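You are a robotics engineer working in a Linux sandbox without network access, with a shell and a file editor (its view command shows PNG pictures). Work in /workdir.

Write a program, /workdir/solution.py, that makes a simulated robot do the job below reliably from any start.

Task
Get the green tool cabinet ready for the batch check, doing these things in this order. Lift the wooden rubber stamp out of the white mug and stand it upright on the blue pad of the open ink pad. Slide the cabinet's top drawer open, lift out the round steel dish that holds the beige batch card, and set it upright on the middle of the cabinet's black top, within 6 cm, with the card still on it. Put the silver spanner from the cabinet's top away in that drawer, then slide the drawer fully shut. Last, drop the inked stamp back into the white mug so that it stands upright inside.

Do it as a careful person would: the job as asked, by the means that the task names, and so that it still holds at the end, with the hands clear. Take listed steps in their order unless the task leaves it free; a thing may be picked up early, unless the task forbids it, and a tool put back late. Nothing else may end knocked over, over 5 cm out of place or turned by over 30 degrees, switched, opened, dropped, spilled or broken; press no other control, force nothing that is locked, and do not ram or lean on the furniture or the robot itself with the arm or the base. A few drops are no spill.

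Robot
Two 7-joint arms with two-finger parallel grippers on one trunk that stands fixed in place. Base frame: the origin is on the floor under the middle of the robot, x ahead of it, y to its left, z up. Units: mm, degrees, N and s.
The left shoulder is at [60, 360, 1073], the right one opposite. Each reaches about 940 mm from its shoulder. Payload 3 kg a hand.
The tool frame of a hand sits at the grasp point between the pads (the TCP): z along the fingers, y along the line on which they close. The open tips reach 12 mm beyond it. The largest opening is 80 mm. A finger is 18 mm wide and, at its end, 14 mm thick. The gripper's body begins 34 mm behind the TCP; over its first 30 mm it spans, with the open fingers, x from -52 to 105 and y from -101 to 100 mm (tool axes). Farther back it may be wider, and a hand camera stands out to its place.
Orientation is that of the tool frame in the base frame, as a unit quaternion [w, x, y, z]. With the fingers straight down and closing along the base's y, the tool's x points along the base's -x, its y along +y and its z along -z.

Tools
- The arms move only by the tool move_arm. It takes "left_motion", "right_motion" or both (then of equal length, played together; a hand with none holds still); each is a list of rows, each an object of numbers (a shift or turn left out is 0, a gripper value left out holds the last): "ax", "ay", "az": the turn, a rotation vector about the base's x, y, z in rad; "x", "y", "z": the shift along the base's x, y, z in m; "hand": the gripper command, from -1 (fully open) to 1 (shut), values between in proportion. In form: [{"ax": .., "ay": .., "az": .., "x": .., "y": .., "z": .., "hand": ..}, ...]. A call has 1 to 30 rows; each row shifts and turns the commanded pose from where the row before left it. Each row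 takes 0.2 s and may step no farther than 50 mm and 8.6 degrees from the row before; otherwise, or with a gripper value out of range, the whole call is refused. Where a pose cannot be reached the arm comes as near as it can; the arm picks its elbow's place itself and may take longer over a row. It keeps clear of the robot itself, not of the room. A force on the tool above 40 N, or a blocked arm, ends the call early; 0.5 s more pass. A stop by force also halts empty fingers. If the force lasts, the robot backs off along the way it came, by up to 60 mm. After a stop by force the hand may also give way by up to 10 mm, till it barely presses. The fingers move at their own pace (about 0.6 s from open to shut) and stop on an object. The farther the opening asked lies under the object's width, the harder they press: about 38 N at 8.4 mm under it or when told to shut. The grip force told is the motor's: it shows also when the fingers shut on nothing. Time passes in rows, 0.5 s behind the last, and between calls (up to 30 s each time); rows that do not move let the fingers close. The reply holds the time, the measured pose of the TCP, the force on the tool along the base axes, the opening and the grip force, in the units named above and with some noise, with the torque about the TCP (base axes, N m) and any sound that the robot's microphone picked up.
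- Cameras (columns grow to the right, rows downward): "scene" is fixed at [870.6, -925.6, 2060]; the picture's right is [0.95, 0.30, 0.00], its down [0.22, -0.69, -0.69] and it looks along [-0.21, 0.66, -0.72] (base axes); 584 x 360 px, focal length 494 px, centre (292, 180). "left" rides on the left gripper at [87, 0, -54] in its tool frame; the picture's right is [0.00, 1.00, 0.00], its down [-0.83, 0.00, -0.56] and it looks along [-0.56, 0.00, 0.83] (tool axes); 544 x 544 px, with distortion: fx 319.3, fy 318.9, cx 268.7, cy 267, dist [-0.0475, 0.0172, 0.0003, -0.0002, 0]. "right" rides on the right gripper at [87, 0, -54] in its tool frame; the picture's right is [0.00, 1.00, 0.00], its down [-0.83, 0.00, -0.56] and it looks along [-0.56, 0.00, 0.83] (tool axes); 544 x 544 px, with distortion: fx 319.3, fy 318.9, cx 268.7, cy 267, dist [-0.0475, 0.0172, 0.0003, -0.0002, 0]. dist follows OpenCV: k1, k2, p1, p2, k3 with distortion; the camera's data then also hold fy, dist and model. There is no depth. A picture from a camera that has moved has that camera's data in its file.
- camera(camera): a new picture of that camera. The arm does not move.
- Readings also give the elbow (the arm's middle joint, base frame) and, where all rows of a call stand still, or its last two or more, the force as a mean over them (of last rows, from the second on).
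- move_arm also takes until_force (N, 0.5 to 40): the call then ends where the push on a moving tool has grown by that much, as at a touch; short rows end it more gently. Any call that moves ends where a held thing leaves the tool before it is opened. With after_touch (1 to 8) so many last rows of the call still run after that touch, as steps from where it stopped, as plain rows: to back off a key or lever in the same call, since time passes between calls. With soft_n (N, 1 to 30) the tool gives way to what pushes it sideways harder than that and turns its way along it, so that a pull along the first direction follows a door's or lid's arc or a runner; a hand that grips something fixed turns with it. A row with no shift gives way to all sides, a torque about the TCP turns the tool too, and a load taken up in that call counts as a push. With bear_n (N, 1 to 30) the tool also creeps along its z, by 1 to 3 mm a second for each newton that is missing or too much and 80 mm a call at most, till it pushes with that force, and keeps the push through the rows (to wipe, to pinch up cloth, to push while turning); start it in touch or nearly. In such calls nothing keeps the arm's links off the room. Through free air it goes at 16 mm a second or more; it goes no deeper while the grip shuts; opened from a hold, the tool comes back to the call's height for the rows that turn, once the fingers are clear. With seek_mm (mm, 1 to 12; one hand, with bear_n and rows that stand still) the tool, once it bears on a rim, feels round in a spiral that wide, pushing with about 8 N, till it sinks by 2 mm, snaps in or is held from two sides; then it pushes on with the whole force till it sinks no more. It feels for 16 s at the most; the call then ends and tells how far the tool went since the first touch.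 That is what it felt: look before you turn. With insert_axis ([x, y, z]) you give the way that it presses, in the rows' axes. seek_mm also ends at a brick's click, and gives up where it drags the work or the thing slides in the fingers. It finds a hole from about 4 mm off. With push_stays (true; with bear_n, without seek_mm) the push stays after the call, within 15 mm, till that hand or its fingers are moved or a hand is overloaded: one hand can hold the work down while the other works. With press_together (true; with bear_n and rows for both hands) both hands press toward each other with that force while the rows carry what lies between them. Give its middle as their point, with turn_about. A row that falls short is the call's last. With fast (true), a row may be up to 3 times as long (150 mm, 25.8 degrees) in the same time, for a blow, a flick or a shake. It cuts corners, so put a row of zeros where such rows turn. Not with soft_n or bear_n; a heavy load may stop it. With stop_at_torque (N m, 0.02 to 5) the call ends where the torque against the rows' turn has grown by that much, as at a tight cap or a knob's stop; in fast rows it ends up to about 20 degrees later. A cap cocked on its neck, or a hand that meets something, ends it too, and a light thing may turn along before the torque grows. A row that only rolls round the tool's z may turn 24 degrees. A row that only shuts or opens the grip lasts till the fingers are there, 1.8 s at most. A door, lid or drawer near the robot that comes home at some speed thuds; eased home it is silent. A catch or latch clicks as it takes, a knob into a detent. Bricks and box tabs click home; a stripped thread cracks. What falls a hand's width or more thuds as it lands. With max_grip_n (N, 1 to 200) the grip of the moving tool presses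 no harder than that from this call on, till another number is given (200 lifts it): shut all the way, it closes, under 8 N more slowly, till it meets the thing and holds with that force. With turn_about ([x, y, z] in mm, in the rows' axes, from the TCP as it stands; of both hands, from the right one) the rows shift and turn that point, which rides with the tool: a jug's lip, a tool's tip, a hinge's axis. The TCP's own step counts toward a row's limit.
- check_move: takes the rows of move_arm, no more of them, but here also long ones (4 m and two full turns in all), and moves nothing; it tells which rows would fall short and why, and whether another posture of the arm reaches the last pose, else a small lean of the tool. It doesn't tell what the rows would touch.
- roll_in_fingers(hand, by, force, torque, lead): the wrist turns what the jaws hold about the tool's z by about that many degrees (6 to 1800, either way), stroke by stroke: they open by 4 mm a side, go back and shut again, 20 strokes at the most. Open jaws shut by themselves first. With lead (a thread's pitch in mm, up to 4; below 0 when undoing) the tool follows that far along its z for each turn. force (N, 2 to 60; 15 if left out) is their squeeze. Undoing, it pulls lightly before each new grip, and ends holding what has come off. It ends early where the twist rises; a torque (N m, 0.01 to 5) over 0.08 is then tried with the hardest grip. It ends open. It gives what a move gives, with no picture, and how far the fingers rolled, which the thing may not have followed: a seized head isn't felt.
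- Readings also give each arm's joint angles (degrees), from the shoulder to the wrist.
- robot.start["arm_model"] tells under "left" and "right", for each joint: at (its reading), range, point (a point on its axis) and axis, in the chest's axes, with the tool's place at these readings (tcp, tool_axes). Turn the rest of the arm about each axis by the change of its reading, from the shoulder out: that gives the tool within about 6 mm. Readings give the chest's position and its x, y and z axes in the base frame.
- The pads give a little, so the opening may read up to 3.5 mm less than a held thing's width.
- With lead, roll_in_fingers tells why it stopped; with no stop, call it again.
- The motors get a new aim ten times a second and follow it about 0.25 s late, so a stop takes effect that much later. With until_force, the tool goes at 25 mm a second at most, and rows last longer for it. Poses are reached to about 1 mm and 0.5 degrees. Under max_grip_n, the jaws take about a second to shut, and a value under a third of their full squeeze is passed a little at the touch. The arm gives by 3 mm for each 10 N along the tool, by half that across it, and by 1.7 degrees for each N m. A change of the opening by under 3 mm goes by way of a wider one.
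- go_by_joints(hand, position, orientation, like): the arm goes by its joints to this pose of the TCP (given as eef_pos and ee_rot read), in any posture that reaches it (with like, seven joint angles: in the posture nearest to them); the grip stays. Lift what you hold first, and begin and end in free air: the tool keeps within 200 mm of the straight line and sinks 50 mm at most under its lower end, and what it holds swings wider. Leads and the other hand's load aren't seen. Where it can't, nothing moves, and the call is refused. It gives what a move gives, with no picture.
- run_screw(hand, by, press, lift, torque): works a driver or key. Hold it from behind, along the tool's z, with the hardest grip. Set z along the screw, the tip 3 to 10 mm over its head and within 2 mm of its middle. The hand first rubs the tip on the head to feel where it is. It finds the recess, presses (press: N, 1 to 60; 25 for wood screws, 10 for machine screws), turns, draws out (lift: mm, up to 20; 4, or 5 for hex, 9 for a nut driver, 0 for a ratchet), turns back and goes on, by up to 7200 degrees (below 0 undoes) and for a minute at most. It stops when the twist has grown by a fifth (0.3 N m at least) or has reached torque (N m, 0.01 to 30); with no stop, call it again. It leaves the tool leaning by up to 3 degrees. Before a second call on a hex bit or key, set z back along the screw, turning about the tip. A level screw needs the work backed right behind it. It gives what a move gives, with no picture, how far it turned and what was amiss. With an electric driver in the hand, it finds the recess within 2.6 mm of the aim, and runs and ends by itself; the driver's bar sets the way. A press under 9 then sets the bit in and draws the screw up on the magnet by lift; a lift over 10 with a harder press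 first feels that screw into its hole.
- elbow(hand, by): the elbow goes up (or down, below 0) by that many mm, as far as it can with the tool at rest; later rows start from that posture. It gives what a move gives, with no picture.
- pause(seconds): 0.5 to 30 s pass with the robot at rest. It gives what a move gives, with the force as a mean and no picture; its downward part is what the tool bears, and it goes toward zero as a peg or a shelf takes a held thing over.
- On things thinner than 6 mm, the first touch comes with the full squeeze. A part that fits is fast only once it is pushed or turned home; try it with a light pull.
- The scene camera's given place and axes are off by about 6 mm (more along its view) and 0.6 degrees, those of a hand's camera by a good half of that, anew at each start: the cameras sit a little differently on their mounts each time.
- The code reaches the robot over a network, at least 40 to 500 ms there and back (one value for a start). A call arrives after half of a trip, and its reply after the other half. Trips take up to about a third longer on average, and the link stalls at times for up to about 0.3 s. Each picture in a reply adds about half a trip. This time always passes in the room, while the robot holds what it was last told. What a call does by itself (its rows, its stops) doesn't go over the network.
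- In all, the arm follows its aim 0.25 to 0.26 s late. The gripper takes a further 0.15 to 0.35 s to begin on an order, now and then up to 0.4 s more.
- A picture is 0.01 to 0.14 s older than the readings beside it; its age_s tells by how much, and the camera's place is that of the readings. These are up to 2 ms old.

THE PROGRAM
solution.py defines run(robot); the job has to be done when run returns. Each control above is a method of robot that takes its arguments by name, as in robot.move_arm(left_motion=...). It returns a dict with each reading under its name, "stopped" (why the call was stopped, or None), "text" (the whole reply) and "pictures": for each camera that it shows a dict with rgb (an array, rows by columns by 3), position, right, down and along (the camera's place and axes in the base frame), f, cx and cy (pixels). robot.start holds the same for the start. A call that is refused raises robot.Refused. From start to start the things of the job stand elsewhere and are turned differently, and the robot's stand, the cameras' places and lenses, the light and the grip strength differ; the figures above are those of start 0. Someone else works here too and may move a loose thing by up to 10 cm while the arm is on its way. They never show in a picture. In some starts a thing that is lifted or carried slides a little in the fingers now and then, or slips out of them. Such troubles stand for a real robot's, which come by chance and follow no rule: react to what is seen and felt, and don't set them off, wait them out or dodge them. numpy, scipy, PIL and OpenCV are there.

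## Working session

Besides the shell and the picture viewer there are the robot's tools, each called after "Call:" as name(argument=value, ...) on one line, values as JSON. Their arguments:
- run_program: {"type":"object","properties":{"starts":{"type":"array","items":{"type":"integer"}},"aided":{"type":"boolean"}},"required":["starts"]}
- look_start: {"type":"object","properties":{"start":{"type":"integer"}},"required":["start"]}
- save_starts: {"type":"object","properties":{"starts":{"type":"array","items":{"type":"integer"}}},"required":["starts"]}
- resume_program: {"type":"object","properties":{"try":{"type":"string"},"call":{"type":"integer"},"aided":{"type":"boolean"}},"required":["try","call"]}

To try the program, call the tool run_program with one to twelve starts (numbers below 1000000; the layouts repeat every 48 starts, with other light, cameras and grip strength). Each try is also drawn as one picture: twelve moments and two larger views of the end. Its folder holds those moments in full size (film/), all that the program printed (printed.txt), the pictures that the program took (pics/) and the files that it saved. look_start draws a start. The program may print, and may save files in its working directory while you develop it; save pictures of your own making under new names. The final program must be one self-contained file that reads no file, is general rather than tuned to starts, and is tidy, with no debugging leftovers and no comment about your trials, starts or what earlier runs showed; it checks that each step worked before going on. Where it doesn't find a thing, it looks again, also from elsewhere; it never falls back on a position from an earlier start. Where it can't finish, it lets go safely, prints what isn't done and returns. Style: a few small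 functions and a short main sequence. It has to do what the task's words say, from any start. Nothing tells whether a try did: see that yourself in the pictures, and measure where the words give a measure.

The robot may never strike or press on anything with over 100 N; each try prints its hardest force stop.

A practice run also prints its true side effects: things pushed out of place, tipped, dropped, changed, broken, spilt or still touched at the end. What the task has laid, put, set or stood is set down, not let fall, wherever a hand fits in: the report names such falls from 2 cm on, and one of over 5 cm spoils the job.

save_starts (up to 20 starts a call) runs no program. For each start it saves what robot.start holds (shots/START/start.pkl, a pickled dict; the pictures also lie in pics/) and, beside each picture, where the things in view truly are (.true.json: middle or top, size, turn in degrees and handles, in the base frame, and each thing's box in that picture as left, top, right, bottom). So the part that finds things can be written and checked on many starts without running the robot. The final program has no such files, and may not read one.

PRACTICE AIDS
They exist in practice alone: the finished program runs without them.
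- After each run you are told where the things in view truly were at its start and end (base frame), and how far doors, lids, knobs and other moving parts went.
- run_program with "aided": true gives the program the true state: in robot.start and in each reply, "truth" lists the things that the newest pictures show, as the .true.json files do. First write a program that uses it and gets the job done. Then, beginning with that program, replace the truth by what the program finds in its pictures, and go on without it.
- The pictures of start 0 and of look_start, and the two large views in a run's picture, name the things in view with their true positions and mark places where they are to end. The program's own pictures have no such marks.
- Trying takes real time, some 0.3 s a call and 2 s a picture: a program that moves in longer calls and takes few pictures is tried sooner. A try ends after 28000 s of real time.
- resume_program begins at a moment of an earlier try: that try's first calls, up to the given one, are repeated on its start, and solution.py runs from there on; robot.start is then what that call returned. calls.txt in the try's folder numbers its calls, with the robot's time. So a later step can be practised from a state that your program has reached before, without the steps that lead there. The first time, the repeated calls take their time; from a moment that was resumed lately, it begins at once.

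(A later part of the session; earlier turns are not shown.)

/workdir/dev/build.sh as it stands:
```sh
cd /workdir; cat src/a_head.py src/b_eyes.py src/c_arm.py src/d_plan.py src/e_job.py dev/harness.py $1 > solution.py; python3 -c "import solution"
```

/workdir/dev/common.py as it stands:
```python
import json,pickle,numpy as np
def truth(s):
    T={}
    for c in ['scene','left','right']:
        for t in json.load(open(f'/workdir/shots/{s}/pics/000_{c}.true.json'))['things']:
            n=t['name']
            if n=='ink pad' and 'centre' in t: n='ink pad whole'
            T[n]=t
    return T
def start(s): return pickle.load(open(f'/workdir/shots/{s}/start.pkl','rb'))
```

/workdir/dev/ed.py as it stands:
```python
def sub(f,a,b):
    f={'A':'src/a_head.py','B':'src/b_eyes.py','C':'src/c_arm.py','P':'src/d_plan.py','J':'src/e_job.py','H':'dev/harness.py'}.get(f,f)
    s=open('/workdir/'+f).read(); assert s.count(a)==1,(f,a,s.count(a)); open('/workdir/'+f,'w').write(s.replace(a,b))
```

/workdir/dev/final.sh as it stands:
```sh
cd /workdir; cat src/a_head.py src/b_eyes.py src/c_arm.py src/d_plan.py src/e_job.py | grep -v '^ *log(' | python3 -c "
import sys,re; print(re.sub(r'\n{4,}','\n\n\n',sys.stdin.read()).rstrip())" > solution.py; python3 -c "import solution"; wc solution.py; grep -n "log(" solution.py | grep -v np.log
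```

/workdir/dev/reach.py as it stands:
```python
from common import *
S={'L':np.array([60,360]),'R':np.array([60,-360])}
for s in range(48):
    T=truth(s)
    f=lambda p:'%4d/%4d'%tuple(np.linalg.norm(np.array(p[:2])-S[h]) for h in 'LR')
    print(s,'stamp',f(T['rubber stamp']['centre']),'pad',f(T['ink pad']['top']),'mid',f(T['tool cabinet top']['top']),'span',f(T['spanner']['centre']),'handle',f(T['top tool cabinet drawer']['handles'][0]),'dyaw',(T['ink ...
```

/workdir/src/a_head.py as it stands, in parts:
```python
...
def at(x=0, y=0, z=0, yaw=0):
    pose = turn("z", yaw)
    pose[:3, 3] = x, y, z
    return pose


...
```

```bash
cd /workdir && cat > /tmp/e.py <<'EOF'
import sys; sys.path.insert(0,'dev')
from ed import sub
sub('P','''               pose @ at(along + x, y, 0, yaw) @ at(-along))
''','''               pose @ at(along + x, y, 0, yaw / 2) @ at(-along))       # it follows about half of the turn
''')
EOF
python /tmp/e.py && sh dev/build.sh && cp -r src src_bak8; ls runs | grep -E "start(41|23|89|521|551|503|71|119)$"; ls dev; cat dev/rake.py | head -80
```

```text
029_start23
029_start41
030_start23
030_start41
030_start71
030_start89
031_start119
031_start23
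031_start41
031_start71
031_start89
034_start503
044_start521
046_start551
bad.py
base.py
brief.sh
build.sh
build_aided.sh
cab.py
cal.py
col.py
col2.py
common.py
cover.py
crop.py
data.py
dims.py
drag.py
drops.py
ds
ds.py
ed.py
edge.py
edge2.py
ex1.py
ex2.py
ex3.py
ex4.py
ex5.py
final.sh
fing.py
geo.py
hand.png
harness.py
held.py
m.py
mc.py
mc2.py
mc3.py
mkresume.py
mont.py
mont2.py
mugtest.py
nudge_offline.py
odd.py
offl.py
one.py
over.py
pure_v1.py
pure_v2.py
pure_v3.py
rake.py
reach.py
rect.py
rescene.py
resume.py
scene0.png
scene1.png
scene2.png
scene3.png
shake.py
sheet.py
shots.py
show.py
slips.py
srch.py
summ.py
sv.py
t2.sh
truth_eyes.py
v.png

# ---- dev: spanner as a hook
def rake_way(x,y,past,end,stroke,press):
    depth=x-54+past-FACE
    def pose(depth,z,pitch=None):
        return at(FACE+depth,y,z)@turn('y',np.degrees(np.arctan2(919-z,depth)) if pitch is None else pitch)@at(-87)@turn('z',end)
    hook=pose(depth,887-min(past*32/(depth-past)+press,17))
    return np.array([pose(-12,1000,18),pose(-12,896,18),pose(depth,896),hook,shifted(hook,[-stroke,0,0]),shifted(pose(depth,896),[-stroke,0,0])])
def room_of(job,arm,way,grips):
    tools=way[:,None]@grips; solids=job.room.obstacles(['dish','spanner'])+job.room.surfaces()
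    return np.minimum.reduce([arm.slack(tools),clearance(arm.body(tools),solids),2*clearance(placed(tools,fingers(20)),solids)]).min(0)
def peer(job,y):
    arm=job.arms[1]; job.make_way_for(arm); p=at(FACE-70,y,1005)@hand_down(0,40)
    arm.fly(raised(p,HIGH)); arm.move(p,step=30); job.look(arm,'dish'); T=NOW['truth'].get('dish'); arm.rise()
    print('dish',T and show(np.linalg.inv(job.eyes.cabinet)@T[0]),T and T[1])
    return T and (np.linalg.inv(job.eyes.cabinet)@T[0])[:2,3]
def _run(robot):
    job=Job(robot); room=job.room; job.locate_cabinet(); job.find("mug","stamp","pad","spanner")
    open_drawer(job)
    deep=job.arms[0].shoulder[1]<290
    dish=np.array((112,-76) if deep else (32,-200))-[room.drawer,0]
    peer(job,120); peer(job,-120)
    k=int(robot.start['pictures']['scene']['rgb'][50:60].astype(int).sum())%2
    kind=KINDS['spanner']
    if deep:
        end=180*k; grips=np.array([at(x=(-77,76)[k],z=1.2+tip_depth(45))@hand_down(end,45,180)]); kind.opening=42; kind.width=(6,33); pasts=range(34,8,-2)
    else: end=180*k; grips=kind.grips; pasts=(32,)
    best=None
    for past in pasts:
        way=rake_way(*dish,past,end,80 if deep else 110,2)
        for arm in job.arms:
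            r=room_of(job,arm,way,grips); w=r.clip(None,10)+0.3*room.ease(arm,'spanner',room.things['spanner'][None],grips)[0].clip(-20)
            if r[w.argmax()]>1 and (best is None or w.max()>best[0]): best=w.max(),arm,grips[w.argmax()],way,past
        if best: break
    if not best: return print('no way')
    w,arm,grip,way,past=best; print('end',end,'past',past,arm.name,'worth',w,'grip',grip[:3,3],grip[:3,2],grip[:3,0])
    def handy(poses): return room.ease(arm,'spanner',poses,grip[None])[:,0]
    poses,costs=room.anywhere(job.arms,'spanner',[at()])
    job.bring('spanner',lambda:(poses,costs+AMPLE-handy(poses)),lambda:handy(room.things['spanner'][None])[0]>0)
    for _ in range(2):
        if job.pick(arm,'spanner',grip,[]): break
    else: return print('no pick')
    print('width',arm.holds()); job.robot.camera(camera=arm.name)
    t=way@grip
    job.carry(arm,'spanner',t[0]); arm.move(raised(t[1],t[1][2,3]+40),step=20)
    print('in',arm.ease_to(t[2],6,t[1]),arm.read('opening')); job.robot.camera(camera=arm.name)
    def feel(): r=job.robot.pause(seconds=1); print('F',r[arm.name+'_wrist_force'],r[arm.name+'_wrist_torque'],r[arm.name+'_opening']); job.robot.camera(camera=arm.name)
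    arm.move(t[3],step=3); feel()
    arm.move(shifted(t[3],(t[4]-t[3])[:3,3]/2),step=5); feel(); arm.move(t[4],step=5); feel()
    arm.move(t[5],step=5); arm.move(t[1],t[0],step=15); job.robot.camera(camera=arm.name)
    job.put(arm,'spanner',grip,lambda:room.anywhere(job.arms,'spanner',[at()]),())
    print('was',dish); peer(job,dish[1]); job.stand_clear()
```

```bash
cd /workdir && sed -n 1,200p runs/031_start41/log.txt | grep -E "cabinet|^pull|^drawer|^shove|see dish" | cut -c1-200; cat runs/031_start41/printed.txt; ls runs/031_start41/pics | head -50; grep -n -A12 "^pull" runs/031_start41/log.txt | cut -c1-250; cat dev/hand.png > /dev/null; cat dev/base.py
```

```text
cabinet [650.4 505. ] 44.85 rough [645.5 507.4]
pull left -150 0
drawer 170.90693993007716
   see dish! 0.00
   see dish! 0.00
   see dish! 0.00
dish [-138 -198  852] y2 0
dish [-138 -198  852] y2 0
end 180 past 32 left worth 14.234991455078124 grip [36.   0.  15.8] [-0.4  0.  -0.9] [ 0.9 -0.  -0.4]
width 14.0
in 1.2053587734137257 14.0
F [-0.4, 0.0, -1.1] [-0.03, 0.0, -0.02] 14.0
F [0.1, -0.4, -0.3] [0.0, 0.0, -0.01] 13.9
F [-0.4, 0.1, -0.9] [-0.03, 0.02, 0.01] 13.9
was [-138.9 -200. ]
dish [-138 -198  852] y2 0
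000_left.json
000_left.png
000_right.json
000_right.png
000_scene.json
000_scene.png
004_left.json
004_left.png
006_left.json
006_left.png
025_right.json
025_right.png
030_right.json
030_right.png
038_left.json
038_left.png
044_left.json
044_left.png
050_left.json
050_left.png
053_left.json
053_left.png
057_left.json
057_left.png
061_left.json
061_left.png
065_left.json
065_left.png
066_left.json
066_left.png
074_left.json
074_left.png
079_right.json
079_right.png
12:pull left -150 0
13-#8 12.7 L move 1  [ -69.7  150.5 1349.7] F [0 0 0] w 49.8 q [-25  -9   0  87   0 102   0]
14-#9 16.8 L move 17  [-291.4 -149.6  915.4] F [ 0 -1  0] w 49.8 q [   0   34   43  133 -106  108   66]
15-#10 19.7 L move 11 5 [-259.  -150.8  916.7] F [ 0 -1  0] w 49.8 q [  -2   33   40  132 -108  105   64]
16-#11 21.7 L move 1  [-259.2 -150.7  916. ] F [ 0 -1 -1] w 24.2 q [  -2   33   40  132 -108  105   64]
17-#12 24.6 L move 10  [-430.1 -151.2  916. ] F [ 3 -2 -2] w 24.2 q [ 13  40  49 128 -92 121  70]
18-#13 26.4 L move 1  [-430.  -151.3  916.1] F [0 0 0] w 50.2 q [ 13  40  49 128 -92 121  70]
19-#14 28.8 L move 7  [-458.6 -149.7 1116.7] F [0 0 0] w 50.2 q [-53  31 118 128 -65  98  38]
20-drawer 170.90693993007716
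21-#15 30.1 L move 3  [-457.7 -150.  1220.1] F [0 0 0] w 50.2 q [-55  32 126 117 -64 108  30]
22-#16 34.5 L go_b 0  [ -69.5  150.5 1349.6] F [0 0 1] w 50.2 q [-32  -9   6  87   1 102  -1]
23-#17 37.9 R go_b 0  [-300.4  120.7 1220.2] F [0 0 0] w 80.0 q [ 58  26  18  75 -34  47  42]
24-#18 40.4 R move 8  [-298.3  119.1 1006.2] F [1 0 0] w 80.0 q [ 61  35   8  89 -49  25  61]
import numpy as np, cv2, pickle
from scipy.spatial.transform import Rotation as Rot
def quat2R(q): return Rot.from_quat([q[1],q[2],q[3],q[0]]).as_matrix()
def R2quat(R):
    q=Rot.from_matrix(R).as_quat(); return [float(q[3]),float(q[0]),float(q[1]),float(q[2])]
def Rz(a): return Rot.from_euler('z',a,degrees=True).as_matrix()
def Ry(a): return Rot.from_euler('y',a,degrees=True).as_matrix()
DOWN=np.diag([-1.,1,-1])
def tool(az,lean,roll=0):
    "fingers lean toward azimuth az; roll 0: camera on the near side"
    return Rz(az)@Ry(-lean)@DOWN@Rz(roll)
def log(*a): print(*a,file=open('log.txt','a'))
class Bot:
    def __init__(s,robot): s.r=robot; s.last=robot.start; s.cmd={h:s.pose(h) for h in ('left','right')}; np.set_printoptions(precision=1,suppress=True)
    def pose(s,h): return np.array(s.last[h+'_eef_pos'],float),quat2R(s.last[h+'_ee_rot'])
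    def rows(s,h,way,grip=None,step=45,turn=8):
        p,R=s.cmd[h]; rows=[]
        for q,Q in way:
            q=p if q is None else np.array(q,float); Q=R if Q is None else Q
            rv=Rot.from_matrix(Q@R.T).as_rotvec(); d=q-p
            n=int(max(1,np.ceil(np.linalg.norm(d)/step),np.ceil(np.degrees(np.linalg.norm(rv))/turn)))
            for i in range(n):
                r=dict(zip(('x','y','z','ax','ay','az'),map(float,np.r_[d/1000/n,rv/n])))
                if grip is not None: r['hand']=float(np.clip(1-grip/40,-1,1))
                rows.append(r)
            p,R=q,Q
        s.end=p,R
        return rows
    def move(s,h,*way,grip=None,step=45,turn=8,**kw):
        rows=s.rows(h,way,grip,step,turn)
        for i in range(0,len(rows),30):
            s.last=s.r.move_arm(**{h+'_motion':rows[i:i+30]},**kw)
            if s.last['stopped']: break
        s.cmd[h]=s.pose(h) if s.last['stopped'] or 'out of reach' in s.last['text'] else s.end
        s.say(h,way[-1])
        return s.last
    def say(s,h,w=(None,None)):
        L=s.last; p,R=s.pose(h)
        e='' if w[0] is None else 'err %.1f'%np.linalg.norm(p-w[0])
        if w[1] is not None: e+=' rot %.1f'%np.degrees(Rot.from_matrix(R@w[1].T).magnitude())
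        log(L['clock'],h,p,e,'F',L[h+'_wrist_force'],'open',L[h+'_opening'],L[h+'_finger_force'],'q',L[h+'_joint angles'],(L['stopped'] or '')[:90],[l[:200] for l in L['text'].split('\n') if 'reach' in l or 'sound' in l])
    def grip(s,h,w,**kw):
        s.last=s.r.move_arm(**{h+'_motion':[{'hand':float(np.clip(1-w/40,-1,1))}]},**kw); s.say(h)
    def cam(s,c,name=None):
        r=s.r.camera(camera=c); pic=r['pictures'][c]
        if name: pickle.dump((pic,r.get('truth')),open(name+'.pkl','wb'))
        return pic
def look_pose(target,az,elev,dist,flip=False):
    "pose whose camera looks at target along azimuth az, elev deg below level"
    a,e=np.radians(az),np.radians(elev)
    along=np.array([np.cos(a)*np.cos(e),np.sin(a)*np.cos(e),-np.sin(e)])
    right=np.array([-np.sin(a),np.cos(a),0])*(-1 if flip else 1)
    down=np.cross(along,right)
    C=np.array([[0,1,0],[-.8273,0,-.5617],[-.5617,0,.8273]]).T
    R=np.array([right,down,along]).T@C.T
    return np.array(target)-along*dist-R@np.array([87,0,-54.]),R
def Kd(pic):
    K=np.array([[pic['f'],0,pic['cx']],[0,pic.get('fy',pic['f']),pic['cy']],[0,0,1.]]); return K,np.array(pic.get('dist',np.zeros(5)),float)
def axes(pic): return np.array([pic['right'],pic['down'],pic['along']],float)
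def rays(pic,px):
    K,d=Kd(pic); n=cv2.undistortPoints(np.array(px,float).reshape(-1,1,2),K,d).reshape(-1,2)
    v=np.c_[n,np.ones(len(n))]@axes(pic); return v/np.linalg.norm(v,axis=1)[:,None]
def onplane(pic,px,z):
    v=rays(pic,px); o=np.array(pic['position']); return o+v*((z-o[2])/v[:,2])[:,None]
def project(pic,P):
    K,d=Kd(pic); c=(np.array(P,float).reshape(-1,3)-pic['position'])@axes(pic).T
    return cv2.projectPoints(c,np.zeros(3),np.zeros(3),K,d)[0].reshape(-1,2)
def tri(obs):
    A=np.zeros((3,3));b=np.zeros(3)
    for pic,px in obs:
        v=rays(pic,[px])[0]; M=np.eye(3)-np.outer(v,v); A+=M; b+=M@np.array(pic['position'])
    P=np.linalg.solve(A,b); return P,[np.round(project(p,P)[0]-x,1) for p,x in obs]
```

View /workdir/runs/044_start521/film.png

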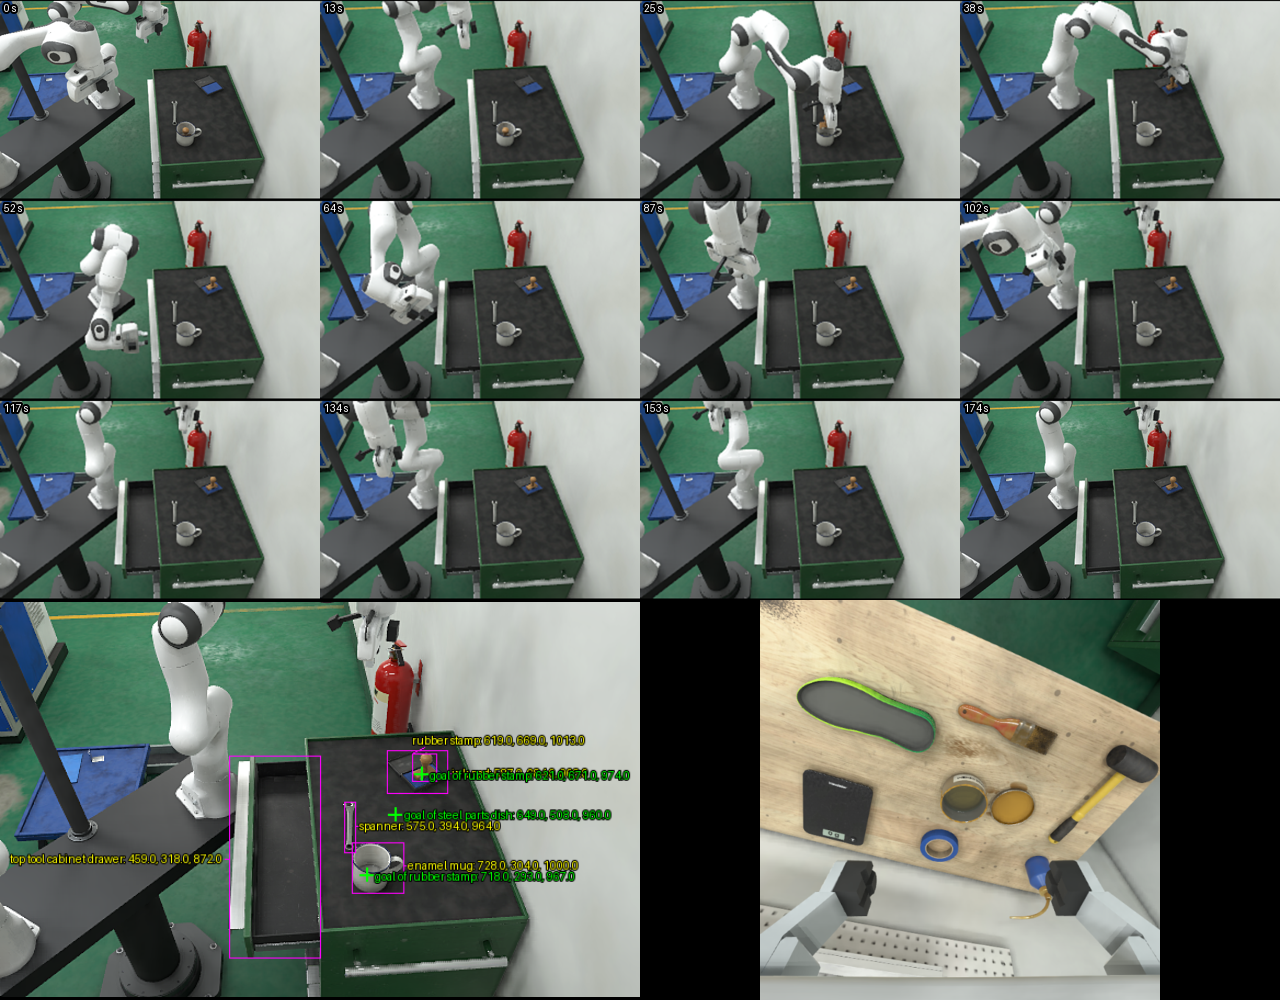

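```bash
cd /workdir && sh dev/final.sh && cp solution.py dev/pure_v5.py && python -m pyflakes solution.py 2>/dev/null
```

```text
 1343  9200 71534 solution.py
```

Call:
run_program(starts=[554,555,556,557,558,559,560,561,562,563,564,565])

```text
start 554: the program ran to its end; ended at 432 s after 203 calls; force stops 0; side effects: none; picture: runs/064_start554/film.png
truly, at the start (base frame, mm): rubber stamp middle [708.0, -250.0, 1003.0], turned 0.0 degrees; ink pad top [819.0, 132.0, 974.0], turned 25.0 degrees; top tool cabinet drawer middle [719.0, -50.0, 872.0], slid to 0.0 (shut 0.0, open 375.0); tool cabinet top top [818.0, -50.0, 960.0], turned -90.0 degrees; spanner middle [652.0, -85.0, 964.0], turned 124.0 degrees; enamel mug middle [723.0, -250.0, 1000.0], turned 0.0 degrees
truly, at the end (base frame, mm): rubber stamp middle [707.0, -248.0, 1003.0], turned 0.0 degrees; ink pad top [819.0, 132.0, 974.0], turned 25.0 degrees; top tool cabinet drawer middle [719.0, -50.0, 872.0], slid to -0.0 (shut 0.0, open 375.0); steel parts dish middle [818.0, -49.0, 977.0], turned -140.0 degrees; tool cabinet top top [818.0, -50.0, 960.0], turned -90.0 degrees; enamel mug middle [723.0, -250.0, 1000.0], turned 0.0 degrees
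truly, parts that move: top tool cabinet drawer slides from 0 (shut) to 375 (open) mm: 0 at the start, 0 to 361.7 on the way, -0 at the end; second tool cabinet drawer slides from 0 (shut) to 375 (open) mm: 0 at the start, 0 to 0 on the way, 0 at the end; third tool cabinet drawer slides from 0 (shut) to 375 (open) mm: 0 at the start, 0 to 0 on the way, 0 at the end; fourth tool cabinet drawer slides from 0 (shut) to 375 (open) mm: 0 at the start, 0 to 0 on the way, 0 at the end

start 555: the program ran to its end; ended at 338 s after 170 calls; force stops 0; side effects: none; picture: runs/064_start555/film.png
truly, at the start (base frame, mm): rubber stamp middle [750.0, -238.0, 1003.0], turned 0.0 degrees; ink pad top [858.0, 170.0, 974.0], turned -168.0 degrees; top tool cabinet drawer middle [719.0, -100.0, 872.0], slid to 0.0 (shut 0.0, open 375.0); tool cabinet top top [818.0, -100.0, 960.0], turned -90.0 degrees; spanner middle [668.0, -183.0, 964.0], turned -85.0 degrees; enamel mug middle [765.0, -238.0, 1000.0], turned 0.0 degrees
truly, at the end (base frame, mm): rubber stamp middle [750.0, -237.0, 1003.0], turned 0.0 degrees; ink pad top [858.0, 170.0, 974.0], turned -168.0 degrees; top tool cabinet drawer middle [719.0, -100.0, 872.0], slid to -0.0 (shut 0.0, open 375.0); steel parts dish middle [817.0, -102.0, 977.0], turned -20.0 degrees; tool cabinet top top [818.0, -100.0, 960.0], turned -90.0 degrees; enamel mug middle [765.0, -238.0, 1000.0], turned 0.0 degrees
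truly, parts that move: top tool cabinet drawer slides from 0 (shut) to 375 (open) mm: 0 at the start, 0 to 364 on the way, -0 at the end; second tool cabinet drawer slides from 0 (shut) to 375 (open) mm: 0 at the start, 0 to 0 on the way, 0 at the end; third tool cabinet drawer slides from 0 (shut) to 375 (open) mm: 0 at the start, 0 to 0 on the way, 0 at the end; fourth tool cabinet drawer slides from 0 (shut) to 375 (open) mm: 0 at the start, 0 to 0 on the way, 0 at the end

start 556: the program ran to its end; ended at 370 s after 158 calls; force stops 0; side effects: none; picture: runs/064_start556/film.png
truly, at the start (base frame, mm): rubber stamp middle [750.0, -227.0, 1003.0], turned 0.0 degrees; ink pad top [775.0, 157.0, 974.0], turned -13.0 degrees; top tool cabinet drawer middle [719.0, -50.0, 872.0], slid to 0.0 (shut 0.0, open 375.0); tool cabinet top top [818.0, -50.0, 960.0], turned -90.0 degrees; spanner middle [671.0, -43.0, 964.0], turned -117.0 degrees; enamel mug middle [765.0, -227.0, 1000.0], turned 0.0 degrees; ink pad middle [783.0, 192.0, 968.0], turned -13.0 degrees
truly, at the end (base frame, mm): rubber stamp middle [753.0, -225.0, 1003.0], turned -2.0 degrees; ink pad top [775.0, 157.0, 974.0], turned -13.0 degrees; top tool cabinet drawer middle [719.0, -50.0, 872.0], slid to -0.0 (shut 0.0, open 375.0); steel parts dish middle [817.0, -47.0, 977.0], turned 96.0 degrees; tool cabinet top top [818.0, -50.0, 960.0], turned -90.0 degrees; enamel mug middle [765.0, -227.0, 1000.0], turned 0.0 degrees
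truly, parts that move: top tool cabinet drawer slides from 0 (shut) to 375 (open) mm: 0 at the start, 0 to 364.6 on the way, -0 at the end; second tool cabinet drawer slides from 0 (shut) to 375 (open) mm: 0 at the start, 0 to 0 on the way, 0 at the end; third tool cabinet drawer slides from 0 (shut) to 375 (open) mm: 0 at the start, 0 to 0 on the way, 0 at the end; fourth tool cabinet drawer slides from 0 (shut) to 375 (open) mm: 0 at the start, 0 to 0 on the way, 0 at the end

start 557: the program ran to its end; ended at 303 s after 148 calls; force stops 0; side effects: none; picture: runs/064_start557/film.png
truly, at the start (base frame, mm): rubber stamp middle [686.0, 375.0, 1003.0], turned 45.0 degrees; ink pad top [623.0, 750.0, 974.0], turned 74.0 degrees; top tool cabinet drawer middle [544.0, 473.0, 872.0], slid to 0.0 (shut 0.0, open 375.0); tool cabinet top top [614.0, 543.0, 960.0], turned -45.0 degrees; spanner middle [550.0, 365.0, 964.0], turned 115.0 degrees; enamel mug middle [696.0, 385.0, 1000.0], turned 45.0 degrees; ink pad middle [589.0, 760.0, 968.0], turned 74.0 degrees
truly, at the end (base frame, mm): rubber stamp middle [686.0, 375.0, 1003.0], turned 43.0 degrees; ink pad top [623.0, 750.0, 974.0], turned 74.0 degrees; top tool cabinet drawer middle [544.0, 473.0, 872.0], slid to -0.0 (shut 0.0, open 375.0); steel parts dish middle [611.0, 542.0, 977.0], turned 70.0 degrees; tool cabinet top top [614.0, 543.0, 960.0], turned -45.0 degrees; enamel mug middle [697.0, 384.0, 1000.0], turned 45.0 degrees; batch card middle [611.0, 542.0, 974.0], turned 70.0 degrees; ink pad middle [589.0, 760.0, 968.0], turned 74.0 degrees
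truly, parts that move: top tool cabinet drawer slides from 0 (shut) to 375 (open) mm: 0 at the start, 0 to 183.5 on the way, -0 at the end; second tool cabinet drawer slides from 0 (shut) to 375 (open) mm: 0 at the start, 0 to 0 on the way, 0 at the end; third tool cabinet drawer slides from 0 (shut) to 375 (open) mm: 0 at the start, 0 to 0 on the way, 0 at the end; fourth tool cabinet drawer slides from 0 (shut) to 375 (open) mm: 0 at the start, 0 to 0 on the way, 0 at the end

start 558: the program ran to its end; ended at 316 s after 166 calls; force stops 0; side effects: none; picture: runs/064_start558/film.png
truly, at the start (base frame, mm): rubber stamp middle [692.0, 439.0, 1003.0], turned 45.0 degrees; ink pad top [588.0, 854.0, 974.0], turned -164.0 degrees; top tool cabinet drawer middle [579.0, 508.0, 872.0], slid to 0.0 (shut 0.0, open 375.0); tool cabinet top top [649.0, 578.0, 960.0], turned -45.0 degrees; spanner middle [521.0, 464.0, 964.0], turned -46.0 degrees; enamel mug middle [703.0, 450.0, 1000.0], turned 45.0 degrees
truly, at the end (base frame, mm): rubber stamp middle [691.0, 439.0, 1003.0], turned -135.0 degrees; ink pad top [588.0, 854.0, 974.0], turned -164.0 degrees; top tool cabinet drawer middle [579.0, 508.0, 872.0], slid to -0.0 (shut 0.0, open 375.0); steel parts dish middle [650.0, 582.0, 977.0], turned 66.0 degrees; tool cabinet top top [649.0, 578.0, 960.0], turned -45.0 degrees; enamel mug middle [703.0, 450.0, 1000.0], turned 45.0 degrees; batch card middle [650.0, 582.0, 974.0], turned 66.0 degrees; green sole unit middle [458.0, -670.0, 921.0], turned 135.0 degrees
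truly, parts that move: top tool cabinet drawer slides from 0 (shut) to 375 (open) mm: 0 at the start, 0 to 215.1 on the way, -0 at the end; second tool cabinet drawer slides from 0 (shut) to 375 (open) mm: 0 at the start, 0 to 0 on the way, 0 at the end; third tool cabinet drawer slides from 0 (shut) to 375 (open) mm: 0 at the start, 0 to 0 on the way, 0 at the end; fourth tool cabinet drawer slides from 0 (shut) to 375 (open) mm: 0 at the start, 0 to 0 on the way, 0 at the end

start 559: the program ran to its end; ended at 378 s after 178 calls; force stops 0; side effects: none; picture: runs/064_start559/film.png
truly, at the start (base frame, mm): rubber stamp middle [750.0, -184.0, 1003.0], turned 0.0 degrees; ink pad top [870.0, 233.0, 974.0], turned -177.0 degrees; top tool cabinet drawer middle [719.0, -50.0, 872.0], slid to 0.0 (shut 0.0, open 375.0); tool cabinet top top [818.0, -50.0, 960.0], turned -90.0 degrees; spanner middle [818.0, 70.0, 964.0], turned -166.0 degrees; enamel mug middle [765.0, -184.0, 1000.0], turned 0.0 degrees
truly, at the end (base frame, mm): rubber stamp middle [752.0, -182.0, 1003.0], turned 2.0 degrees; ink pad top [870.0, 233.0, 974.0], turned -177.0 degrees; top tool cabinet drawer middle [719.0, -50.0, 872.0], slid to -0.0 (shut 0.0, open 375.0); steel parts dish middle [815.0, -49.0, 977.0], turned -80.0 degrees; tool cabinet top top [818.0, -50.0, 960.0], turned -90.0 degrees; enamel mug middle [765.0, -184.0, 1000.0], turned 0.0 degrees
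truly, parts that move: top tool cabinet drawer slides from 0 (shut) to 375 (open) mm: 0 at the start, 0 to 368.1 on the way, -0 at the end; second tool cabinet drawer slides from 0 (shut) to 375 (open) mm: 0 at the start, 0 to 0 on the way, 0 at the end; third tool cabinet drawer slides from 0 (shut) to 375 (open) mm: 0 at the start, 0 to 0 on the way, 0 at the end; fourth tool cabinet drawer slides from 0 (shut) to 375 (open) mm: 0 at the start, 0 to 0 on the way, 0 at the end

start 560: the program ran to its end; ended at 254 s after 118 calls; force stops 0; side effects: none; picture: runs/064_start560/film.png
truly, at the start (base frame, mm): rubber stamp middle [702.0, -150.0, 1003.0], turned 0.0 degrees; ink pad top [851.0, 250.0, 974.0], turned 98.0 degrees; top tool cabinet drawer middle [719.0, 50.0, 872.0], slid to 0.0 (shut 0.0, open 375.0); tool cabinet top top [818.0, 50.0, 960.0], turned -90.0 degrees; spanner middle [644.0, 76.0, 964.0], turned 82.0 degrees; enamel mug middle [717.0, -150.0, 1000.0], turned 0.0 degrees
truly, at the end (base frame, mm): rubber stamp middle [702.0, -152.0, 1003.0], turned 91.0 degrees; ink pad top [851.0, 250.0, 974.0], turned 98.0 degrees; top tool cabinet drawer middle [719.0, 50.0, 872.0], slid to -0.0 (shut 0.0, open 375.0); steel parts dish middle [818.0, 49.0, 977.0], turned 102.0 degrees; tool cabinet top top [818.0, 50.0, 960.0], turned -90.0 degrees; enamel mug middle [718.0, -151.0, 1000.0], turned 1.0 degrees; rubber mallet middle [370.0, -728.0, 929.0], turned 85.0 degrees
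truly, parts that move: top tool cabinet drawer slides from 0 (shut) to 375 (open) mm: 0 at the start, 0 to 363.3 on the way, -0 at the end; second tool cabinet drawer slides from 0 (shut) to 375 (open) mm: 0 at the start, 0 to 0 on the way, 0 at the end; third tool cabinet drawer slides from 0 (shut) to 375 (open) mm: 0 at the start, 0 to 0 on the way, 0 at the end; fourth tool cabinet drawer slides from 0 (shut) to 375 (open) mm: 0 at the start, 0 to 0 on the way, 0 at the end

start 561: the program ran to its end; ended at 511 s after 221 calls; force stops 0; side effects: none; picture: runs/064_start561/film.png
truly, at the start (base frame, mm): rubber stamp middle [695.0, -250.0, 1003.0], turned 0.0 degrees; ink pad top [859.0, 173.0, 974.0], turned 118.0 degrees; top tool cabinet drawer middle [719.0, -50.0, 872.0], slid to 0.0 (shut 0.0, open 375.0); tool cabinet top top [818.0, -50.0, 960.0], turned -90.0 degrees; spanner middle [667.0, 97.0, 964.0], turned -79.0 degrees; enamel mug middle [710.0, -250.0, 1000.0], turned 0.0 degrees; ink pad middle [827.0, 156.0, 968.0], turned 118.0 degrees
truly, at the end (base frame, mm): rubber stamp middle [696.0, -251.0, 1003.0], turned -1.0 degrees; ink pad top [859.0, 173.0, 974.0], turned 118.0 degrees; top tool cabinet drawer middle [719.0, -50.0, 872.0], slid to -0.0 (shut 0.0, open 375.0); steel parts dish middle [819.0, -49.0, 977.0], turned -58.0 degrees; tool cabinet top top [818.0, -50.0, 960.0], turned -90.0 degrees; enamel mug middle [710.0, -250.0, 1000.0], turned 0.0 degrees
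truly, parts that move: top tool cabinet drawer slides from 0 (shut) to 375 (open) mm: 0 at the start, 0 to 363 on the way, -0 at the end; second tool cabinet drawer slides from 0 (shut) to 375 (open) mm: 0 at the start, 0 to 0 on the way, 0 at the end; third tool cabinet drawer slides from 0 (shut) to 375 (open) mm: 0 at the start, 0 to 0 on the way, 0 at the end; fourth tool cabinet drawer slides from 0 (shut) to 375 (open) mm: 0 at the start, 0 to 0 on the way, 0 at the end

start 562: the program ran to its end; ended at 288 s after 121 calls; force stops 0; side effects: none; picture: runs/064_start562/film.png
truly, at the start (base frame, mm): rubber stamp middle [750.0, -223.0, 1003.0], turned 0.0 degrees; ink pad top [686.0, 131.0, 974.0], turned -103.0 degrees; top tool cabinet drawer middle [719.0, -50.0, 872.0], slid to 0.0 (shut 0.0, open 375.0); tool cabinet top top [818.0, -50.0, 960.0], turned -90.0 degrees; spanner middle [631.0, -119.0, 964.0], turned -104.0 degrees; enamel mug middle [765.0, -223.0, 1000.0], turned 0.0 degrees; ink pad middle [721.0, 123.0, 968.0], turned -103.0 degrees
truly, at the end (base frame, mm): rubber stamp middle [749.0, -221.0, 1003.0], turned -75.0 degrees; ink pad top [685.0, 131.0, 974.0], turned -103.0 degrees; top tool cabinet drawer middle [719.0, -50.0, 872.0], slid to -0.0 (shut 0.0, open 375.0); steel parts dish middle [816.0, -50.0, 977.0], turned 40.0 degrees; tool cabinet top top [818.0, -50.0, 960.0], turned -90.0 degrees; spanner middle [780.0, -48.0, 856.0], turned 0.0 degrees; enamel mug middle [765.0, -223.0, 1000.0], turned 0.0 degrees
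truly, parts that move: top tool cabinet drawer slides from 0 (shut) to 375 (open) mm: 0 at the start, 0 to 365.9 on the way, -0 at the end; second tool cabinet drawer slides from 0 (shut) to 375 (open) mm: 0 at the start, 0 to 0 on the way, 0 at the end; third tool cabinet drawer slides from 0 (shut) to 375 (open) mm: 0 at the start, 0 to 0 on the way, 0 at the end; fourth tool cabinet drawer slides from 0 (shut) to 375 (open) mm: 0 at the start, 0 to 0 on the way, 0 at the end

start 563: the program ran to its end; ended at 365 s after 156 calls; force stops 0; side effects: none; picture: runs/064_start563/film.png
truly, at the start (base frame, mm): rubber stamp middle [750.0, -228.0, 1003.0], turned 0.0 degrees; ink pad top [840.0, 217.0, 974.0], turned 89.0 degrees; top tool cabinet drawer middle [719.0, 0.0, 872.0], slid to 0.0 (shut 0.0, open 375.0); tool cabinet top top [818.0, 0.0, 960.0], turned -90.0 degrees; spanner middle [642.0, -40.0, 964.0], turned -63.0 degrees; enamel mug middle [765.0, -228.0, 1000.0], turned 0.0 degrees
truly, at the end (base frame, mm): rubber stamp middle [749.0, -228.0, 1003.0], turned -1.0 degrees; ink pad top [841.0, 216.0, 974.0], turned 89.0 degrees; top tool cabinet drawer middle [719.0, 0.0, 872.0], slid to -0.0 (shut 0.0, open 375.0); steel parts dish middle [817.0, 1.0, 977.0], turned 161.0 degrees; tool cabinet top top [818.0, 0.0, 960.0], turned -90.0 degrees; enamel mug middle [765.0, -228.0, 1000.0], turned 0.0 degrees
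truly, parts that move: top tool cabinet drawer slides from 0 (shut) to 375 (open) mm: 0 at the start, 0 to 364.3 on the way, -0 at the end; second tool cabinet drawer slides from 0 (shut) to 375 (open) mm: 0 at the start, 0 to 0 on the way, 0 at the end; third tool cabinet drawer slides from 0 (shut) to 375 (open) mm: 0 at the start, 0 to 0 on the way, 0 at the end; fourth tool cabinet drawer slides from 0 (shut) to 375 (open) mm: 0 at the start, 0 to 0 on the way, 0 at the end

start 564: the program ran to its end; ended at 251 s after 118 calls; force stops 0; side effects: none; picture: runs/064_start564/film.png
truly, at the start (base frame, mm): rubber stamp middle [800.0, -221.0, 1003.0], turned 0.0 degrees; ink pad top [837.0, 35.0, 974.0], turned -44.0 degrees; top tool cabinet drawer middle [769.0, -100.0, 872.0], slid to 0.0 (shut 0.0, open 375.0); tool cabinet top top [868.0, -100.0, 960.0], turned -90.0 degrees; spanner middle [694.0, -119.0, 964.0], turned 96.0 degrees; enamel mug middle [815.0, -221.0, 1000.0], turned 0.0 degrees
truly, at the end (base frame, mm): rubber stamp middle [804.0, -220.0, 1003.0], turned -76.0 degrees; ink pad top [837.0, 35.0, 974.0], turned -44.0 degrees; top tool cabinet drawer middle [769.0, -100.0, 872.0], slid to -0.0 (shut 0.0, open 375.0); steel parts dish middle [866.0, -97.0, 977.0], turned 40.0 degrees; tool cabinet top top [868.0, -100.0, 960.0], turned -90.0 degrees; spanner middle [832.0, -100.0, 856.0], turned 1.0 degrees; enamel mug middle [816.0, -220.0, 1000.0], turned 0.0 degrees
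truly, parts that move: top tool cabinet drawer slides from 0 (shut) to 375 (open) mm: 0 at the start, 0 to 363.6 on the way, -0 at the end; second tool cabinet drawer slides from 0 (shut) to 375 (open) mm: 0 at the start, 0 to 0 on the way, 0 at the end; third tool cabinet drawer slides from 0 (shut) to 375 (open) mm: 0 at the start, 0 to 0 on the way, 0 at the end; fourth tool cabinet drawer slides from 0 (shut) to 375 (open) mm: 0 at the start, 0 to 0 on the way, 0 at the end

start 565: the program ran to its end; ended at 368 s after 167 calls; force stops 0; side effects: none; picture: runs/064_start565/film.png
truly, at the start (base frame, mm): rubber stamp middle [719.0, -350.0, 1003.0], turned 0.0 degrees; ink pad top [838.0, 129.0, 974.0], turned 175.0 degrees; top tool cabinet drawer middle [719.0, -150.0, 872.0], slid to 0.0 (shut 0.0, open 375.0); tool cabinet top top [818.0, -150.0, 960.0], turned -90.0 degrees; spanner middle [714.0, -249.0, 964.0], turned -177.0 degrees; enamel mug middle [734.0, -350.0, 1000.0], turned 0.0 degrees
truly, at the end (base frame, mm): rubber stamp middle [719.0, -349.0, 1003.0], turned 1.0 degrees; ink pad top [839.0, 129.0, 974.0], turned 175.0 degrees; top tool cabinet drawer middle [719.0, -150.0, 872.0], slid to -0.0 (shut 0.0, open 375.0); steel parts dish middle [820.0, -146.0, 977.0], turned -179.0 degrees; tool cabinet top top [818.0, -150.0, 960.0], turned -90.0 degrees; enamel mug middle [734.0, -350.0, 1000.0], turned 0.0 degrees
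truly, parts that move: top tool cabinet drawer slides from 0 (shut) to 375 (open) mm: 0 at the start, 0 to 363.4 on the way, -0 at the end; second tool cabinet drawer slides from 0 (shut) to 375 (open) mm: 0 at the start, 0 to 0 on the way, 0 at the end; third tool cabinet drawer slides from 0 (shut) to 375 (open) mm: 0 at the start, 0 to 0 on the way, 0 at the end; fourth tool cabinet drawer slides from 0 (shut) to 375 (open) mm: 0 at the start, 0 to 0 on the way, 0 at the end
```

```bash
cd /workdir; wc -c runs/064_*/printed.txt; cat dev/sheet.py; python dev/sheet.py 064 /tmp/s.png
```

```text
0 runs/064_start554/printed.txt
0 runs/064_start555/printed.txt
0 runs/064_start556/printed.txt
0 runs/064_start557/printed.txt
0 runs/064_start558/printed.txt
0 runs/064_start559/printed.txt
0 runs/064_start560/printed.txt
0 runs/064_start561/printed.txt
0 runs/064_start562/printed.txt
0 runs/064_start563/printed.txt
0 runs/064_start564/printed.txt
0 runs/064_start565/printed.txt
0 total
# sheet.py runprefix out : for each try, the film frames nearest the spanner's stowing and the end
import sys,glob,cv2,numpy as np
rows=[]
for d in sorted(glob.glob(f'runs/{sys.argv[1]}_start*')):
    fs=sorted(glob.glob(d+'/film/*.png')); ims=[]
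    for i in (7,8,11):
        im=cv2.imread(fs[i]); im=cv2.resize(im,(330,int(330*im.shape[0]/im.shape[1])),interpolation=cv2.INTER_AREA)
        cv2.putText(im,d.split('start')[1]+' '+fs[i].split('_')[-1][:-4],(3,14),0,0.5,(0,255,255),1); ims.append(im)
    rows.append(np.hstack(ims))
if len(rows)%2: rows.append(rows[0]*0)
cv2.imwrite(sys.argv[2],np.vstack([np.hstack(rows[i:i+2]) for i in range(0,len(rows),2)]))
```

View /tmp/s.png

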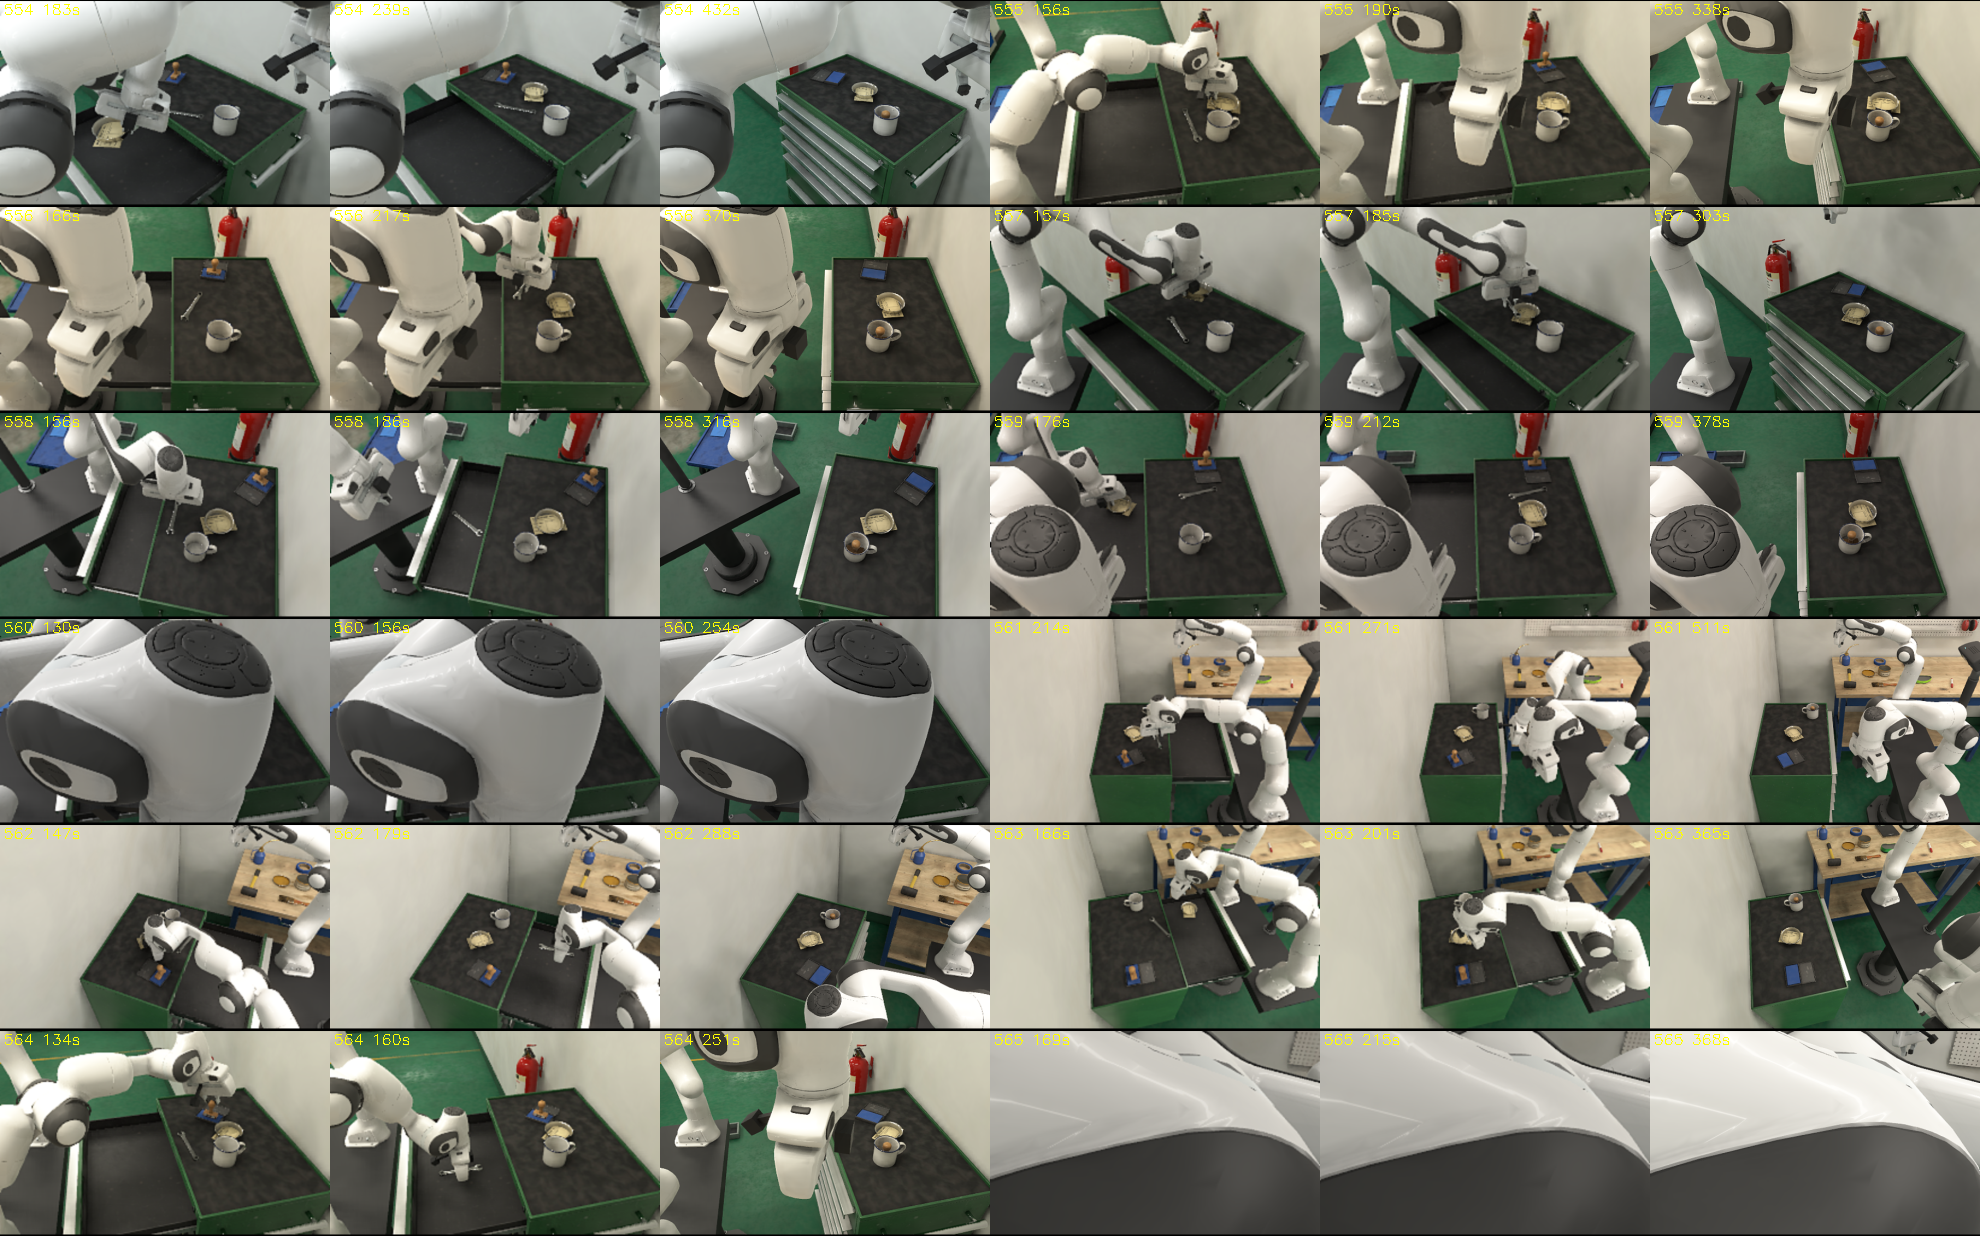

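```bash
cd /workdir && cat > dev/own.py <<'EOF'
# own.py run out : all of a try's own hand pictures, small
import sys,glob,cv2,numpy as np
ims=[]
for f in sorted(glob.glob(f'runs/{sys.argv[1]}/pics/*.png'))[3:]:
    im=cv2.resize(cv2.imread(f)[:400],(190,140),interpolation=cv2.INTER_AREA); cv2.putText(im,f.split('/')[-1][:5],(2,12),0,0.45,(0,255,255),1); ims.append(im)
while len(ims)%10: ims.append(ims[0]*0)
cv2.imwrite(sys.argv[2],np.vstack([np.hstack(ims[i:i+10]) for i in range(0,len(ims),10)]))
EOF
python dev/own.py 064_start560 /tmp/a.png; python dev/own.py 064_start565 /tmp/b.png; python -c "
import cv2,numpy as np
cv2.imwrite('/tmp/s.png',np.vstack([cv2.imread('/tmp/a.png'),np.full((8,1900,3),255,np.uint8),cv2.imread('/tmp/b.png')]))"; grep -l "arm_model" dev/*.py; grep -n -B2 -A22 "arm_model" dev/reach.py | head -60
```

```text
(no output)
```

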